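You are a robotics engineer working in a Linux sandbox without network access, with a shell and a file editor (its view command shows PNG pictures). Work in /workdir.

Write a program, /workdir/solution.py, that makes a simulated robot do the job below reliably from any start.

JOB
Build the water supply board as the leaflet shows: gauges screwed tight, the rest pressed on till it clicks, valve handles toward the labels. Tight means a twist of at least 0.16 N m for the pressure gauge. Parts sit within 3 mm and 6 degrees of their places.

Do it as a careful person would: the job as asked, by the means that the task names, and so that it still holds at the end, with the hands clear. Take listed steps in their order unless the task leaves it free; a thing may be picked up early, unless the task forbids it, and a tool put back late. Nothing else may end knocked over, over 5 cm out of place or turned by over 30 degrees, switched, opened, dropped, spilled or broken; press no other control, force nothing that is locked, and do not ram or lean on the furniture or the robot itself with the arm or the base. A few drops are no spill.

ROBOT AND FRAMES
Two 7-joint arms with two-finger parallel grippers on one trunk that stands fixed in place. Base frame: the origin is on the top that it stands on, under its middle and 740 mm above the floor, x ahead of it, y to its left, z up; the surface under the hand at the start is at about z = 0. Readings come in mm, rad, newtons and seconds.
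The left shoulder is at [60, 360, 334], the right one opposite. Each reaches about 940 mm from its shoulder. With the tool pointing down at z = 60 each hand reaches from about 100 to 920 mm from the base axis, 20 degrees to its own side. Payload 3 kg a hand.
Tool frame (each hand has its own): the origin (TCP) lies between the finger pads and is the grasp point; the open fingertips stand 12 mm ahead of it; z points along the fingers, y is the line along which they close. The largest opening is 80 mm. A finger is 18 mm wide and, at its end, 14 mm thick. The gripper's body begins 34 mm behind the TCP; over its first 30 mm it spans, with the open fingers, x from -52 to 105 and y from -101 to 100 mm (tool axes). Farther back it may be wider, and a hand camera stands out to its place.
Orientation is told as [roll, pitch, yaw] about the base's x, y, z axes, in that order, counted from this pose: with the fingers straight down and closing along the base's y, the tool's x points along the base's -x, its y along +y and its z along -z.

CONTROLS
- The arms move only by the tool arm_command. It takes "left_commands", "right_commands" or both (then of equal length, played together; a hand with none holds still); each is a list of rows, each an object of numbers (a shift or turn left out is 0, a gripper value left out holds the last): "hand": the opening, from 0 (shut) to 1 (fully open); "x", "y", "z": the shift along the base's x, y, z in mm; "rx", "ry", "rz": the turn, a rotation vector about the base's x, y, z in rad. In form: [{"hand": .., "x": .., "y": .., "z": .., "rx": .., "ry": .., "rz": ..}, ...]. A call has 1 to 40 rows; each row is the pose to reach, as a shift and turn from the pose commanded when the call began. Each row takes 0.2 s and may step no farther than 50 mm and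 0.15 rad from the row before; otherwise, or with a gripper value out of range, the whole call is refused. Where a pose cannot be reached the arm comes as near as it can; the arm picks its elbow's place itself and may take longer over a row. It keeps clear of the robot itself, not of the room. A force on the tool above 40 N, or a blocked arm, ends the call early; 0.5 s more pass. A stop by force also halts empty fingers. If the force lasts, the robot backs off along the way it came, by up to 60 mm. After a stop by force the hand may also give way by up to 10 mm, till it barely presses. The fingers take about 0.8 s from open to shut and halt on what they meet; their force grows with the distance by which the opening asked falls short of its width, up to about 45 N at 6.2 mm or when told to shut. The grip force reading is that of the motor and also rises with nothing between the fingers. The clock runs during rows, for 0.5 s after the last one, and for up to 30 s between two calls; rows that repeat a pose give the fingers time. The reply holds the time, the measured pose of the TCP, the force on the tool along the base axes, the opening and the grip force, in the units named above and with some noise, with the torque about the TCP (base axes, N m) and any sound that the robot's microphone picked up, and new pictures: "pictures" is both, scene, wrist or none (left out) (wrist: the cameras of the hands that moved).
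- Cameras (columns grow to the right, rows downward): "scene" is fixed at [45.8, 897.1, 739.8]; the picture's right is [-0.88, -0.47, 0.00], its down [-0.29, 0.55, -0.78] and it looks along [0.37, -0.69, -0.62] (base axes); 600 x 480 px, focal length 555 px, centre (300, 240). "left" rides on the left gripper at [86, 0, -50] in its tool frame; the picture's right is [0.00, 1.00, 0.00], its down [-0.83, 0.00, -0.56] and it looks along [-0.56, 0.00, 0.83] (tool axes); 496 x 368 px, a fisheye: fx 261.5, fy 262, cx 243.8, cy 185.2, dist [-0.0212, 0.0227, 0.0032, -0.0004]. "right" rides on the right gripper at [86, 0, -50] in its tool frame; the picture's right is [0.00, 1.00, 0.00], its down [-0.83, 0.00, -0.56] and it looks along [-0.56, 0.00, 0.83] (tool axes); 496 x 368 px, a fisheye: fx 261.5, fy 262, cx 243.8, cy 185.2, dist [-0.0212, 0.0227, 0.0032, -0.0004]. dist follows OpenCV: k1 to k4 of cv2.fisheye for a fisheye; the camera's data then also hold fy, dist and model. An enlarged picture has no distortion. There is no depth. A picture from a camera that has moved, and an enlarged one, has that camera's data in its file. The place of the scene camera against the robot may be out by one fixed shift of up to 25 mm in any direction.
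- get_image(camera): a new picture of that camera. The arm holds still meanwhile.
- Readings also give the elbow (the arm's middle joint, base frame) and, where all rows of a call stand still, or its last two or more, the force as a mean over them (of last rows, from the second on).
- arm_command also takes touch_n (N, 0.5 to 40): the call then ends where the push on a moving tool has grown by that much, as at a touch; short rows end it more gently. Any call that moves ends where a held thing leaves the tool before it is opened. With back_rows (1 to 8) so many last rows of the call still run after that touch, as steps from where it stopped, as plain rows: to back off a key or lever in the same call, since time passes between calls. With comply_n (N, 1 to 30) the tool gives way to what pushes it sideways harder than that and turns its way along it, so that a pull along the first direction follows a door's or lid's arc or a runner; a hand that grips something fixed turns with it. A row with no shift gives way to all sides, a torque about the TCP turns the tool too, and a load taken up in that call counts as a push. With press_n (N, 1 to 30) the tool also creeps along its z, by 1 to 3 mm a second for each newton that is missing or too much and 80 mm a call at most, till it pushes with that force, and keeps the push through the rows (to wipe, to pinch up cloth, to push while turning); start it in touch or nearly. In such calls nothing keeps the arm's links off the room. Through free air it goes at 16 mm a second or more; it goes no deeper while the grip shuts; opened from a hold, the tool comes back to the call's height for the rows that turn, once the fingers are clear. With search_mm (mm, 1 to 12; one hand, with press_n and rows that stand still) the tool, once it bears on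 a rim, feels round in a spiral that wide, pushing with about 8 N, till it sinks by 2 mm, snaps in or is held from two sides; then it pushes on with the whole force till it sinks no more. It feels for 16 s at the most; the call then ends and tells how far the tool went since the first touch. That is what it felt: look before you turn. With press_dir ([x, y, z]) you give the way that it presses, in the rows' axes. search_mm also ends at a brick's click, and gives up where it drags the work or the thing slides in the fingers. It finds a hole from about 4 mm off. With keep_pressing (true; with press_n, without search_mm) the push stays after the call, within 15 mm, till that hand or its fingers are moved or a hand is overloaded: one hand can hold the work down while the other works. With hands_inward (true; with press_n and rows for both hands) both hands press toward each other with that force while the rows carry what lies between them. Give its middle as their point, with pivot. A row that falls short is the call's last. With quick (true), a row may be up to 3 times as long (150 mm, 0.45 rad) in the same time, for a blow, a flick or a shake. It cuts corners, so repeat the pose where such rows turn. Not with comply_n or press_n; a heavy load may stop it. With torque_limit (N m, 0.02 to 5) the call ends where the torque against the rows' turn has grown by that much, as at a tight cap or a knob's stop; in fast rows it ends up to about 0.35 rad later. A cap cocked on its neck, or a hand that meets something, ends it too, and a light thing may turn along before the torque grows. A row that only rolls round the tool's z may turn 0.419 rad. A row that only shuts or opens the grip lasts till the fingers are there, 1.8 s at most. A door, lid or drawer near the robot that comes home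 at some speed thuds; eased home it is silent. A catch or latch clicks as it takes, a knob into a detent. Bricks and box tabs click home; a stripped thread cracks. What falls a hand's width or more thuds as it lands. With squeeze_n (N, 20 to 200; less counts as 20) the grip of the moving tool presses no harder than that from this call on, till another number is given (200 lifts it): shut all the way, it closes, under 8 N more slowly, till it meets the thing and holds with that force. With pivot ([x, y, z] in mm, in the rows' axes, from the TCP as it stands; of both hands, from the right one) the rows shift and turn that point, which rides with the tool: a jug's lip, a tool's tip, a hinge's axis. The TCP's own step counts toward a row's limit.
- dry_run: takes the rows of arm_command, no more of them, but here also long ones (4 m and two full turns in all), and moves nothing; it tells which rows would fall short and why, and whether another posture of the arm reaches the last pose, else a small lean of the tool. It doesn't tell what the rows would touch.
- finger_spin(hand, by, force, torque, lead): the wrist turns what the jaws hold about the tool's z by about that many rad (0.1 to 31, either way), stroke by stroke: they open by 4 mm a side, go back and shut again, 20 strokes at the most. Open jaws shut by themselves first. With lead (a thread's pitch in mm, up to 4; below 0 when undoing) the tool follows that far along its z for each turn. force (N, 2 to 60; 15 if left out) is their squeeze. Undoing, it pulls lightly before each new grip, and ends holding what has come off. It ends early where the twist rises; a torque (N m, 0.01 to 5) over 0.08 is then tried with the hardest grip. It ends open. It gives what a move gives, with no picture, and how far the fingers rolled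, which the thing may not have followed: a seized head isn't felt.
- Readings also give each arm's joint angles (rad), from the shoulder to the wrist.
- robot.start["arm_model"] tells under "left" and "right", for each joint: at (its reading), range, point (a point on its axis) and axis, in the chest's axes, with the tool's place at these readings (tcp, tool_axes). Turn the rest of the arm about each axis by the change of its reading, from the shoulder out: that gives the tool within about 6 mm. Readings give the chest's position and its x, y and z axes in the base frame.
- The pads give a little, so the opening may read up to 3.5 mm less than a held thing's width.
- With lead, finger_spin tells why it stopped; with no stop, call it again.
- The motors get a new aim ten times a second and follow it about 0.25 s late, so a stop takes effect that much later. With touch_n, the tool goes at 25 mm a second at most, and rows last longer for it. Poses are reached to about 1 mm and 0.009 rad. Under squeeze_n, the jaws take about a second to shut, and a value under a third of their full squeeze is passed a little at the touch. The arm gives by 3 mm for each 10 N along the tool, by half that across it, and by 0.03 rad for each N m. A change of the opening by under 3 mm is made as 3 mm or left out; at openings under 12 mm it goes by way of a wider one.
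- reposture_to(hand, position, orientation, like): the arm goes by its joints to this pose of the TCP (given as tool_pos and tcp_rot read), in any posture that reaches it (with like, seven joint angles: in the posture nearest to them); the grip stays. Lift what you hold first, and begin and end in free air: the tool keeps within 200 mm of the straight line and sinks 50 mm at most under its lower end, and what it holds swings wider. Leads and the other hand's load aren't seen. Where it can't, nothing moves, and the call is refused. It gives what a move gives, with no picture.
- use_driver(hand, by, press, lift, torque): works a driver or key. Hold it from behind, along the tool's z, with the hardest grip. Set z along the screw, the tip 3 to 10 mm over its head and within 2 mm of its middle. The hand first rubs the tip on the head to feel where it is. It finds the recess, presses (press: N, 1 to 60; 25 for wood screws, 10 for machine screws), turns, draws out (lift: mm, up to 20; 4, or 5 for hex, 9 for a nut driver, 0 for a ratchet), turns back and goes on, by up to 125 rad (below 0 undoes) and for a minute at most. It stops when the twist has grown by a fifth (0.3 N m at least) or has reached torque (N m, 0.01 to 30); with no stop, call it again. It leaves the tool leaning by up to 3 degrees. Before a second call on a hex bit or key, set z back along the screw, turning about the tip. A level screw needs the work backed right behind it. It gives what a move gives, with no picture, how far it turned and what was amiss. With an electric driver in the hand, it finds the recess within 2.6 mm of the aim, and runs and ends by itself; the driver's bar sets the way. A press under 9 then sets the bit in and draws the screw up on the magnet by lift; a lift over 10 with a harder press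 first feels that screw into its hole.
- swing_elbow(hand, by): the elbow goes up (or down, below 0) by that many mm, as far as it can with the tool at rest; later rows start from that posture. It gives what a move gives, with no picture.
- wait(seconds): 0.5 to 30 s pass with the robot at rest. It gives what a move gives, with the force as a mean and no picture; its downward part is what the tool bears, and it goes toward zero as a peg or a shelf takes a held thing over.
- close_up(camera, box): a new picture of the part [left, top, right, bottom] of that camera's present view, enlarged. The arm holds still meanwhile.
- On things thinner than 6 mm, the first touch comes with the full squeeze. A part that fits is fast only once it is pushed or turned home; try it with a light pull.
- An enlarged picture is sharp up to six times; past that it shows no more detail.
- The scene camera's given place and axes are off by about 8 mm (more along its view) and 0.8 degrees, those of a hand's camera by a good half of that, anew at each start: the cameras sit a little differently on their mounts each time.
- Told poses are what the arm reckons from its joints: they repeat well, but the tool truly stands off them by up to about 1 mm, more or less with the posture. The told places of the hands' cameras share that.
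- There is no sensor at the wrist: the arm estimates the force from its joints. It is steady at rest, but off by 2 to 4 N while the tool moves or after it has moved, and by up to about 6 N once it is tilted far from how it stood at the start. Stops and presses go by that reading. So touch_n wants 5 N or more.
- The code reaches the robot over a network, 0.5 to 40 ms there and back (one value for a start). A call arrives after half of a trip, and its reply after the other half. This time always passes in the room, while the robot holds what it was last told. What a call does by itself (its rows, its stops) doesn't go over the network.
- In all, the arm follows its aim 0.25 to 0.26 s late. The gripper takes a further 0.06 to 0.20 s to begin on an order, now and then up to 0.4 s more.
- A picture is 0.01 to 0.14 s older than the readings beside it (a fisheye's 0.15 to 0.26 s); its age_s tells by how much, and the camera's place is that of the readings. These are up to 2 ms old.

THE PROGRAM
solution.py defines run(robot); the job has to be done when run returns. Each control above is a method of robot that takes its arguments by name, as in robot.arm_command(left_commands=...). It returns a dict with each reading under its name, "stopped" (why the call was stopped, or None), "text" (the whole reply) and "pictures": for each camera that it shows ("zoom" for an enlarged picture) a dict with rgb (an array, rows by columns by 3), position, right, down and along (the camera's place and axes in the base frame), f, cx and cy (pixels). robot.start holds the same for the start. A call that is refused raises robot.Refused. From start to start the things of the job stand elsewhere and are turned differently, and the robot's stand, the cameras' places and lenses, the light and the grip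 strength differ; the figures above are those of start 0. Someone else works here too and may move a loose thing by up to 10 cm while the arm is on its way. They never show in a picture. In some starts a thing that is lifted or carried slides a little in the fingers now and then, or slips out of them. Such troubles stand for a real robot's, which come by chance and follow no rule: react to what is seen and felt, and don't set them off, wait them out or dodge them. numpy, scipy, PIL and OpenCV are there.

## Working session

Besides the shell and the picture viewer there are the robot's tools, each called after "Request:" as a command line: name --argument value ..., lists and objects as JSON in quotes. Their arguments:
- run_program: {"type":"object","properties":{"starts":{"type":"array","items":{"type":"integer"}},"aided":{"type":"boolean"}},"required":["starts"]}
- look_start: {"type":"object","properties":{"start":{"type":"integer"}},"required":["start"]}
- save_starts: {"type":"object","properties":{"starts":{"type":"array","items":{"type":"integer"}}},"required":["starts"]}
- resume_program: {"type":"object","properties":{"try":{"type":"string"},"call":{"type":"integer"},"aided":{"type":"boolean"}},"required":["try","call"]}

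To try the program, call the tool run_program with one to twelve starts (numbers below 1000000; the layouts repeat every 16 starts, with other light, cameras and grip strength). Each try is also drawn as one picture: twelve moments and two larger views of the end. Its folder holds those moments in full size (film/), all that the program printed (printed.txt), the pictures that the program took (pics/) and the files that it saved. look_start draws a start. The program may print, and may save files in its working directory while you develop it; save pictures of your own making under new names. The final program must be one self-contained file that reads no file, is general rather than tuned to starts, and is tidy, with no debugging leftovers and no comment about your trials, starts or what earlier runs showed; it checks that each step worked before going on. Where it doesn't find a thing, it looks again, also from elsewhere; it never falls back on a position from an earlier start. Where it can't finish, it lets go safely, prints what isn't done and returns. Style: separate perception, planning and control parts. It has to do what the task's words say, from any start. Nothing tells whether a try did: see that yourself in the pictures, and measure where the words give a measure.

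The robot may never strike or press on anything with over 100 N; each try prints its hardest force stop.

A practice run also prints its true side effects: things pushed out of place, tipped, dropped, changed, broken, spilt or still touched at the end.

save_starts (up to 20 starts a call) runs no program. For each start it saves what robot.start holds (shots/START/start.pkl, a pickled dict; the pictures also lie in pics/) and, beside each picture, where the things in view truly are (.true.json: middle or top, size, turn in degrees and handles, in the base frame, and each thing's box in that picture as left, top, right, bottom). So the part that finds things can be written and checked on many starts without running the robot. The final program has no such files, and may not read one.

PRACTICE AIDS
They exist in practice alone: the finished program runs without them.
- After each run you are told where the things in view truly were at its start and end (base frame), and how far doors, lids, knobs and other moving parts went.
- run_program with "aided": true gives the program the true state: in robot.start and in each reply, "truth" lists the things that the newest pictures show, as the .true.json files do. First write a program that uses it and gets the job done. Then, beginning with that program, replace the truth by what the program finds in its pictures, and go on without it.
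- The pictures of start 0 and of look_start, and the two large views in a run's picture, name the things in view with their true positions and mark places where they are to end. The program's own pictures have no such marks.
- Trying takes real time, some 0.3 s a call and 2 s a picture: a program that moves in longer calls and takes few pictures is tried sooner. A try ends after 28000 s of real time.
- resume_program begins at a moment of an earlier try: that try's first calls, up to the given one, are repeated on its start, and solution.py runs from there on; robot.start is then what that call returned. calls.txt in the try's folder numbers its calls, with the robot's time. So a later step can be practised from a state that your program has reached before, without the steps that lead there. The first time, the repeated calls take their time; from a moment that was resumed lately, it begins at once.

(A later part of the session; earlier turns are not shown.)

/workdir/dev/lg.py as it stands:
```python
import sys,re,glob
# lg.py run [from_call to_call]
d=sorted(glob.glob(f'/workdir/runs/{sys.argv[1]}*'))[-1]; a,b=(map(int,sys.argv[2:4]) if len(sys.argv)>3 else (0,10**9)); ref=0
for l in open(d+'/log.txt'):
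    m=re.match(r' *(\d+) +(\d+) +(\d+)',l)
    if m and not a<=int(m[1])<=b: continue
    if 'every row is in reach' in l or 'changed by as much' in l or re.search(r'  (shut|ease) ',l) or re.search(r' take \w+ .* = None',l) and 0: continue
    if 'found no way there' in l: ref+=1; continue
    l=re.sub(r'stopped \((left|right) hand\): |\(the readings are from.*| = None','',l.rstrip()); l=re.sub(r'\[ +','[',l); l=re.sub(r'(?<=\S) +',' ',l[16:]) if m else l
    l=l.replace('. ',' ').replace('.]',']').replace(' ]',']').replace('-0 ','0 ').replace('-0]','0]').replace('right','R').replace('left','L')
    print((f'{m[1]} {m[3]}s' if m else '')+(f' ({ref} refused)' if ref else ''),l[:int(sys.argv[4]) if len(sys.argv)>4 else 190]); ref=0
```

View /workdir/start0/pics/000_scene.png

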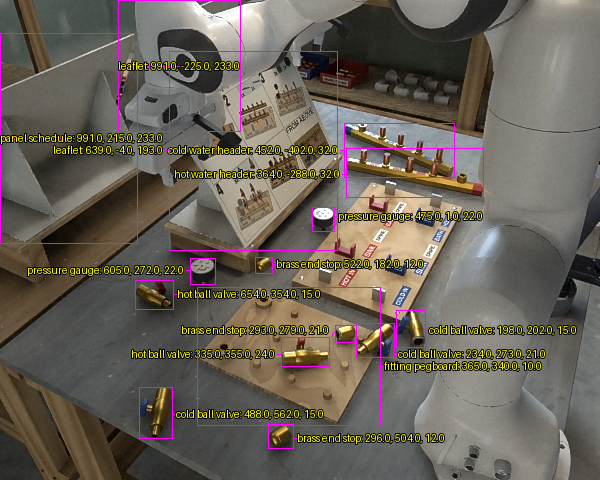

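```bash
cd /workdir; python dev/lg.py 026 0 700 170 | cut -c1-170 | head -330
```

```text
2 2s   get_bearings
45 42s   [329.7 -105.1 -0.4] -0.10
45 42s   survey None
197 256s   <red header [344, -418, 32] t0> <blue header [258, -562, 32] t0> <gauge [457, -267, 22] t0> <end stop [88, -1, 12] t90> <blue valve [476, 57, 20] t112> <end st
197 256s   clear_board
197 260s   fit red header
197 260s    fetch red header
197 261s     examine <red header [344, -418, 32] t0> R
205 284s     = <red header [344, -419, 32] t0> err[-0.4 -0.9 0] tilt 0/0 c0.51
205 284s     pick_up
214 293s      recheck R <red header [344, -419, 32] t0> err[0.2 1.8 0] tilt 0/0 #0 s0.57 d[0.6 2.7 0] r[0 0 -0.1]
216 295s       feel R [356.1 -415.1 49]t0 = 0.52 at [356 -414.7 49.3] F[1 -0.3 0.7] w28.8
217 296s      take R red header UP w16+12 at[0 -12 49] m21.8 [356.1 -415.1 49]t0 at [355.8 -414.7 49.2] F[-1.7 -0.3 1.9] w15.7
225 308s    set_on R red header
226 308s      check_grip R = ( True) UP w16+12 at[0.8 -11.1 49.1] m21.8 err[1.8 -1.1 0] tilt 0/0 #1 s0.67 d[-0.8 -0.9 -0.1] r[0 0 -0.6]
226 309s     sight_seat R red header = [387.2 -105.1 29.6]t0 off[1.5 0.1 0] #2 s0.86 d[1.5 -0.1 0] r[0 0 0.1]
229 313s     feel R [388 -116.1 76.7]t0 = 4.31 at [388.3 -116.6 81] F[-0.4 -1.2 -4.9] w15.7
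229 313s    push_home R red header [387.2 -105.1 29.6]t0 0
230 315s      [arm_command] heard: snap
230 315s     press R 22 2 at [388.4 -116.8 79.3] F[-4.6 -8.4 19.3] w15.7
235 318s    inspect R red header [387.2 -105.1 29.6]t0 = (-0.32 0.00) err[1.2 -0.1 -0.4] tilt 0/0 #3 s0.64 d[0.2 -0.1 -0.3] r[0 0 0.1]
236 319s   fit blue header
236 319s    fetch blue header
236 319s     examine <blue header [258, -562, 32] t0> R
246 333s     = <blue header [258, -561, 32] t0> err[-0.8 -1.3 0] tilt 0/0 c0.54
246 333s     pick_up
255 339s (4 refused)      travel failed R [0.1 -0.7 -1.2 2.9 -0.9 1.1 1.2] [0.2 -1 -1.3 3 -1.2 1.1 1.3]
265 344s (4 refused)      travel failed R [0.2 -0.9 -1.1 2.9 -0.9 0.9 -2.1] [0.2 -1 -1.2 3 -1.1 1 -1.9]
277 352s (4 refused)      travel failed R [0.2 -0.9 -1.2 2.9 -1 1.2 1] [0.2 -1 -1.3 3 -1.2 1.1 1.3]
287 358s (4 refused)      travel failed R [0.2 -1 -1.1 2.8 -1.1 1 -1.7] [0.2 -1 -1.2 3 -1.1 1 -1.9]
287 358s     make_room <blue header [258, -561, 32] t0>
287 358s      pick_up
296 362s (4 refused)       travel failed R [0.2 -0.8 -0.9 2.9 -0.8 1 -2.6] [0.2 -0.9 -1.2 3 -1.1 1 -2.7]
301 365s       [dry_run] R hand would fall short: row 5 (row 5: joint 4 at its end (1 is at the shoulder); short by 21.0 mm and 0.0 rad; another posture of the arm reache
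311 371s (4 refused)       travel failed R [0.2 -1 -1.2 2.8 -1.1 1.2 -2.9] [0.2 -1 -1.3 3 -1.2 1.1 -3.2]
321 376s (4 refused)       travel failed R [0.2 -1 -1.4 2.9 -1 1 0] [0.2 -1.1 -1.3 3 -1.2 1.1 0]
329 383s       recheck R <blue header [258, -561, 32] t0> err[2.1 -0.9 -0.1] tilt 0/0 #4 s0.73 d[2.9 0.5 -0.1] r[0 0 0.4]
331 385s        feel R [272.5 -556.9 49.4]t0 = 0.59 at [272.4 -557.2 48.9] F[-1.9 -0.1 1.1] w27.8
332 387s       take R blue header side w16+12 at[0 -12 49.5] m11.3 [272.5 -556.9 49.4]t0 at [272.3 -556.8 48.8] F[-0.9 1.1 0.6] w15.7
333 389s      put_down R
334 390s       check_grip R = ( True) side w16+12 at[1.7 -12.1 49.9] m11.3 err[1 -1.5 -1.1] tilt 3/0 #5 s0.88 d[-0.4 -2.1 -0.2] r[-1.6 2.3 -0.9]
344 404s (4 refused)       travel failed R [0.2 -0.8 -0.9 2.7 -0.8 1.1 -1.3] [0.2 -0.9 -1.2 2.9 -1.1 0.9 -1.4]
348 411s       feel R [266.3 -571.6 41.6]t3 6 = 24.96 at [266.4 -571.1 66.5] F[-0.1 -0.9 0.1] w15.4
350 413s     examine <blue header [275, -563, 49] t0> R
360 428s     = <blue header [275, -563, 32] t0> err[-0.5 0.9 0] tilt 0/0 c0.52
360 428s     pick_up
372 438s (4 refused)      travel failed R [0.1 -0.7 -1.2 2.8 -0.9 1.2 -2] [0.2 -0.9 -1.2 3 -1.1 1 -2.2]
382 443s (4 refused)      travel failed R [0.1 -0.9 -1.1 2.8 -0.6 1 0.6] [0.2 -0.9 -1.3 3 -1.1 1 0.9]
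393 452s (4 refused)      travel failed R [0 -0.8 -1.3 2.9 -1.1 1.1 -2] [0.2 -0.9 -1.2 3 -1.1 1 -2.2]
403 458s (4 refused)      travel failed R [0.2 -1.1 -1.4 2.9 -0.9 0.9 1.1] [0.2 -0.9 -1.3 3 -1.1 1 0.9]
403 458s     make_room <blue header [275, -563, 32] t0>
403 458s      pick_up
411 466s       recheck R <blue header [275, -563, 32] t0> err[-1.5 -0.4 0] tilt 0/0 #6 s0.56 d[-1 -1.2 0] r[0 0 -0.4]
413 468s        feel R [264.7 -571.4 49.5]t0 = 0.40 at [264.7 -571 49.3] F[0.3 -0.1 1.3] w28.5
414 470s       take R blue header side w16+12 at[0 -12 49.5] m11.3 [264.7 -571.4 49.5]t0 at [264.8 -570.9 49.4] F[0.1 0.3 1.2] w15.7
415 473s      put_down R
416 474s       check_grip R = ( True) side w16+12 at[0.6 -11 48.9] m11.3 err[-1.5 -1.3 0.4] tilt 0/0 #7 s0.64 d[-1.2 -0.1 0.6] r[0 0 0]
424 496s       feel R [276.8 -574.2 40.6]t0 6 = 9.35 at [277 -574.8 49.9] F[0.5 -1.3 -5.8] w15.7
426 499s     examine <blue header [275, -564, 33] t0> R
433 511s     = <blue header [275, -563, 34] t6> err[-0.6 -0.5 2.4] tilt 6/0 c0.57
433 511s     pick_up
440 519s      recheck R <blue header [275, -563, 34] t6> err[3.3 -0.6 2.3] tilt 6/0 #8 s0.49 d[3.8 -0.1 -0.1] r[0 0 -0.3]
442 522s       feel R [281.9 -575.6 51.1]t6 = 0.76 at [281.6 -576.1 51.5] F[-0.3 0.2 1.5] w28.5
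443 523s      take R blue header UP w16+12 at[0 -12 49] m21.8 [281.9 -575.6 51.1]t6 at [281.5 -575.9 51.4] F[-1.4 1.4 1.6] w15.7
448 530s    set_on R blue header
449 531s      check_grip R = ( True) UP w16+12 at[2.6 -10.5 53.6] m21.8 err[1.1 -0.9 -2.1] tilt 0/6 #9 s0.63 d[-2.6 -1.4 -4.6] r[0 0 0.4]
449 531s     sight_seat R blue header = [275.8 -105.4 29.6]t0 off[2.1 -0.4 0] #10 s0.97 d[2.1 -0.4 0] r[0 0 -0.1]
451 533s      check_grip R = ( True) UP w16+12 at[2.5 -10.7 53.6] m21.8 err[0.2 -1.9 -2.4] tilt 0/6 #11 s0.64 d[0 0.1 0] r[0 0 0]
451 533s     sight_seat R blue header = [275.9 -105.4 29.6]t0 off[2.2 -0.4 0] #12 s0.93 d[2.2 -0.4 0] r[0 0 -0.1]
454 538s     feel R [278.4 -116 81.2]t0 = 9.73 at [277.8 -116.7 90.9] F[-1.3 -0.4 -3.7] w15.7
456 540s      check_grip R = ( True) UP w16+12 at[2.7 -10.9 53.6] m21.8 err[0.7 -0.9 -2.5] tilt 0/5 #13 s0.64 d[-0.2 0.3 0] r[0 0 0]
456 540s     sight_seat R blue header = [276.1 -105 29.6]t0 off[2.4 0 0] #14 s0.97 d[2.3 0 0] r[0 0 -0.1]
459 544s     feel R [278.7 -115.9 81.2]t0 = 9.27 at [277.7 -116.8 90.4] F[-0.2 -1 -5.1] w15.7
461 546s      check_grip R = ( True) UP w16+12 at[3.1 -10.5 53] m21.8 err[0.5 -1.3 -1.1] tilt 0/5 #15 s0.64 d[-0.4 -0.4 0.6] r[0 0 0]
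461 546s     sight_seat R blue header = [275.7 -105.5 29.6]t0 off[2 -0.5 0] #16 s0.97 d[2 -0.5 0] r[0 0 -0.1]
464 550s     feel R [278.7 -116 80.7]t0 = 13.28 at [278.3 -116.8 93.9] F[0 -2.4 -1.7] w15.7
465 551s    set_on R blue header !! the blue header would not go on
465 551s   PRINT Setback: the blue header would not go on.
466 552s   put_down R
467 553s    check_grip R = ( True) UP w16+12 at[3 -10.8 53] m21.8 err[0.6 -1.2 -1.3] tilt 0/4 #17 s0.65 d[0.1 0.3 0] r[0 0 0.4]
476 587s    feel R [283.9 -524.7 44.6]t0 6 = 7.42 at [283.8 -525.2 52] F[-1.1 -0.9 -4.5] w15.7
478 589s   fit blue header
478 589s    fetch blue header
478 590s     examine <blue header [275, -518, 31] t0> R
488 604s     = <blue header [275, -515, 32] t0> err[-0.3 0.8 0] tilt 0/0 c0.45
488 604s     pick_up
497 611s (4 refused)      travel failed R [0.2 -1.2 -1.1 2.8 -1.3 1.4 -3.5] [0.4 -1.5 -1.4 3 -1.4 1.5 -3.5]
505 616s (4 refused)      travel failed R [0.4 -1.4 -1.2 2.9 -1.1 1.6 -0.6] [0.4 -1.6 -1.4 3 -1.4 1.6 -0.4]
513 623s (4 refused)      travel failed R [0.3 -1.4 -1.4 2.8 -1.2 1.7 -2.4] [0.4 -1.5 -1.4 3 -1.4 1.5 -3.5]
521 626s (4 refused)      travel failed R [0.3 -1.3 -1.3 2.9 -1.2 1.6 -1] [0.4 -1.6 -1.4 3 -1.4 1.6 -0.4]
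521 626s     make_room <blue header [275, -515, 32] t0>
521 627s      pick_up
528 634s       recheck R <blue header [275, -515, 32] t0> err[-0.6 -0.2 0] tilt 0/0 #18 s0.54 d[-0.2 -1 0] r[0 0 0.6]
530 636s        feel R [281.6 -525.9 49.5]t0 = 0.24 at [281.7 -525.7 49.6] F[-0.3 -1.4 2] w27.5
531 637s       take R blue header side w16+12 at[0 -12 49.5] m11.3 [281.6 -525.9 49.5]t0 at [281.9 -525.8 49.6] F[0.8 -1.9 2.1] w15.7
532 639s      put_down R
533 640s       check_grip R = ( True) side w16+12 at[0.1 -12.4 50.7] m11.3 err[-1.1 -0.3 -1.4] tilt 0/0 #19 s0.57 d[-0.3 0.3 -1.2] r[0 0 -0.2]
540 655s       feel R [285.4 -510.3 42.3]t0 6 = 8.09 at [285.9 -510 50.4] F[-0.7 -1.9 -3.9] w15.7
542 657s     examine <blue header [276, -517, 32] t0> R
553 671s     = <blue header [277, -516, 32] t0> err[0.1 1.1 0] tilt 0/0 c0.55
553 671s     pick_up
562 680s      recheck R <blue header [277, -516, 32] t0> err[0.5 1.7 0] tilt 0/0 #20 s0.58 d[0.3 0.6 -0.1] r[0 0 -0.4]
564 683s       feel R [287.3 -508.5 49]t0 = 0.18 at [287.2 -508.5 49.1] F[-0.3 -0.6 1.2] w28.2
565 684s      take R blue header UP w16+12 at[0 -12 49] m21.8 [287.3 -508.5 49]t0 at [286.9 -508.4 49.2] F[-1.1 -0.7 -0.3] w15.7
572 699s    set_on R blue header
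573 700s      check_grip R = ( True) UP w16+12 at[-0.4 -10.9 49] m21.8 err[1.2 -1 0.1] tilt 0/0 #21 s0.63 d[0.4 -1.1 0] r[0 0 -0.1]
573 700s     sight_seat R blue header = [275.6 -106 29.6]t0 off[1.9 -1 0] #22 s0.96 d[1.9 -1.1 0] r[0 0 -0.1]
576 704s     feel R [275.2 -116.9 76.6]t0 = 5.31 at [275 -117 81.9] F[-1.3 -1.6 -5.8] w15.7
576 704s    push_home R blue header [275.6 -106 29.6]t0 1
577 705s      [arm_command] stopped: stopped in row 2 (R hand): the force on the tool passed its limit at 40 N 
577 705s     press R 22 2 at [274.8 -117.2 81.6] F[-0.2 -0.4 -5.2] w15.7
578 706s     [arm_command] heard: snap
580 708s    inspect R blue header [275.6 -106 29.6]t0 = (0.00 -0.00) err[1.6 -1 -0.4] tilt 0/0 #23 s0.62 d[0.2 0.1 0] r[0 0 0]
581 709s   clear_board
581 713s   fit end stop on stub 2 of the red header
581 713s    fetch end stop on stub 2 of the red header
581 714s     examine <end stop [158, 165, 13] t96> R
590 727s     = <end stop [159, 167, 12] t90> err[-0.2 1.8 -0.1] tilt 90/90 c0.89
590 727s     pick_up
604 739s (4 refused)      travel failed L [0.3 -0.3 0.7 2.7 -2.4 -0.2 -3.1] [0.4 -0.4 0.7 3 -2.7 -0.2 -3.2]
611 755s (4 refused)      travel failed L [0.3 -0.4 0.6 2.9 -2.5 -0.4 -3.4] [0.4 -0.3 0.7 3 -2.7 -0.2 -3.2]
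619 762s      [dry_run] L hand would fall short: row 2, 3, 4, 5, 6 (row 2: joint 3, 4 at its end (1 is at the shoulder); short by 20.0 mm and 0.017 rad; another posture o
632 771s (4 refused)      travel failed L [0.4 -0.4 0.5 2.9 -2.4 0.1 -3] [0.4 -0.3 0.7 3 -2.7 -0.2 -3.2]
640 774s (4 refused)      travel failed L [0.3 -0.5 0.6 2.8 -2.6 0 -3.1] [0.4 -0.4 0.7 3 -2.7 -0.2 -3.2]
647 776s (4 refused)      travel failed L [0.3 -0.4 0.6 2.7 -2.5 0 -3.2] [0.4 -0.3 0.7 3 -2.7 -0.2 -3.2]
647 776s     make_room <end stop [159, 167, 12] t90>
647 777s      pick_up
659 790s       recheck R <end stop [159, 167, 12] t90> err[0.5 -1.1 -0.2] tilt 90/90 #24 s0.85 d[0.8 -2.8 -0.1] r[0 0 -1.9]
661 792s        feel R [152.9 169.1 15.3]t0 = 0.24 at [153.1 169.1 15.4] F[-1 -0.5 1.2] w35.8
662 793s       take R end stop side w24+12 at[3.5 0 7] m11.3 [152.9 169.1 15.3]t0 at [153.1 168.9 15.2] F[-0.8 -0.2 0.8] w23.4
663 795s      put_down R
664 796s       check_grip R = ( True) side w24+12 at[4.3 -1 7.4] m11.3 err[0.7 -1.2 -1.2] tilt 90/90 #25 s0.77 d[-1 -0.5 -0.8] r[0 0 0]
671 811s       feel R [320.8 -417.9 7.8]t0 6 = 7.82 at [321 -417.6 15.6] F[0.6 -0.4 -1.3] w23.0
673 813s     examine <end stop [320, -426, 11] t90> L
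687 828s     = <end stop [320, -426, 12] t90> err[-1.1 -1.9 -0.1] tilt 90/90 c0.51
687 828s     pick_up
694 835s      recheck L <end stop [320, -426, 12] t90> err[-1.6 -0.8 -0.1] tilt 90/90 #26 s0.27 d[0 1 0] r[0 0 -5.4]
696 838s       feel L [321.5 -414.7 18.6]t15 = 0.42 at [321.2 -414.6 18.9] F[0.3 -1.1 1.4] w35.8
697 839s      take L end stop side w24+12 at[6.8 0 5.2] m9.3 [321.5 -414.7 18.6]t15 at [321.2 -414.6 19] F[0.1 -0.8 1.8] w23.0
698 841s     hand_over L
```

```bash
cd /workdir; for d in runs/024* runs/025* runs/026* runs/009*; do echo $d $(stat -c '%y' $d/calls.txt | cut -c1-19) $(ls -tr $d/pics 2>/dev/null| head -1 | xargs -I{} stat -c '%y' $d/pics/{} | cut -c12-19) $(tail -1 $d/calls.txt | cut -c1-40); done; ls runs/026_start4; cat runs/026_start4/printed.txt | tail -20; df -h /workdir | tail -1; du -sh runs
```

```text
runs/024_start1 1970-01-01 00:00:00 00:00:00 257 278.3 s close_up
runs/024_start2 1970-01-01 00:00:00 00:00:00 233 251.4 s close_up
runs/024_start3 1970-01-01 00:00:00 00:00:00 241 253.4 s close_up
runs/024_start4 1970-01-01 00:00:00 00:00:00 233 231.1 s close_up
runs/024_start5 1970-01-01 00:00:00 00:00:00 245 266.5 s close_up
runs/024_start6 1970-01-01 00:00:00 00:00:00 150 158.3 s close_up
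runs/024_start7 1970-01-01 00:00:00 00:00:00 231 228.2 s close_up
runs/024_start8 1970-01-01 00:00:00 00:00:00 251 253.4 s close_up
runs/025_start10 1970-01-01 00:00:00 00:00:00 198 237.5 s close_up
runs/025_start11 1970-01-01 00:00:00 00:00:00 208 247.1 s close_up
runs/025_start12 1970-01-01 00:00:00 00:00:00 191 220.9 s close_up
runs/025_start13 1970-01-01 00:00:00 00:00:00 204 234.3 s close_up
runs/025_start14 1970-01-01 00:00:00 00:00:00 202 234.3 s close_up
runs/025_start15 1970-01-01 00:00:00 00:00:00 204 238.5 s close_up
runs/025_start6 1970-01-01 00:00:00 00:00:00 189 210.1 s close_up
runs/025_start9 1970-01-01 00:00:00 00:00:00 201 237.9 s close_up
runs/026_start4 1970-01-01 00:00:00 00:00:00 1633 2764.4 s reposture_to
runs/009_start1 1970-01-01 00:00:00 00:00:00 116 90.0 s reposture_to
runs/009_start10 1970-01-01 00:00:00 00:00:00 120 88.8 s reposture_to
runs/009_start11 1970-01-01 00:00:00 00:00:00 119 88.7 s reposture_to
runs/009_start12 1970-01-01 00:00:00 00:00:00 112 90.0 s reposture_to
runs/009_start13 1970-01-01 00:00:00 00:00:00 61 87.0 s reposture_to
runs/009_start2 1970-01-01 00:00:00 00:00:00 120 92.1 s reposture_to
runs/009_start3 1970-01-01 00:00:00 00:00:00 117 87.9 s reposture_to
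runs/009_start4 1970-01-01 00:00:00 00:00:00 118 88.0 s reposture_to
runs/009_start6 1970-01-01 00:00:00 00:00:00 118 92.4 s reposture_to
runs/009_start7 1970-01-01 00:00:00 00:00:00 117 87.9 s reposture_to
runs/009_start8 1970-01-01 00:00:00 00:00:00 115 89.6 s reposture_to
runs/009_start9 1970-01-01 00:00:00 00:00:00 121 94.5 s reposture_to
calls.txt
film
film.png
job.pkl
log.txt
pics
printed.txt
snaps.pkl
solution.py
Setback: the blue header would not go on.
Setback: the gauge on the red header did not stay in its place.
solution.py:2275: UserWarning: Gimbal lock detected. Setting third angle to zero since it is not possible to uniquely determine all angles.
  r=_travel(self,space,goal)
Setback: the gauge on the red header did not stay in its place.
Setback: the right arm was stopped: stopped (right hand): the force on the tool passed its limit at 44 N (the readings are from after the stop); the commanded pose is now the measured one.
Setback: the blue valve could not be gripped.
Setback: the blue valve could not be gripped.
The water supply board is built.
/dev/vda        252G  4.8G   77G   6% /
3.2G	runs
```

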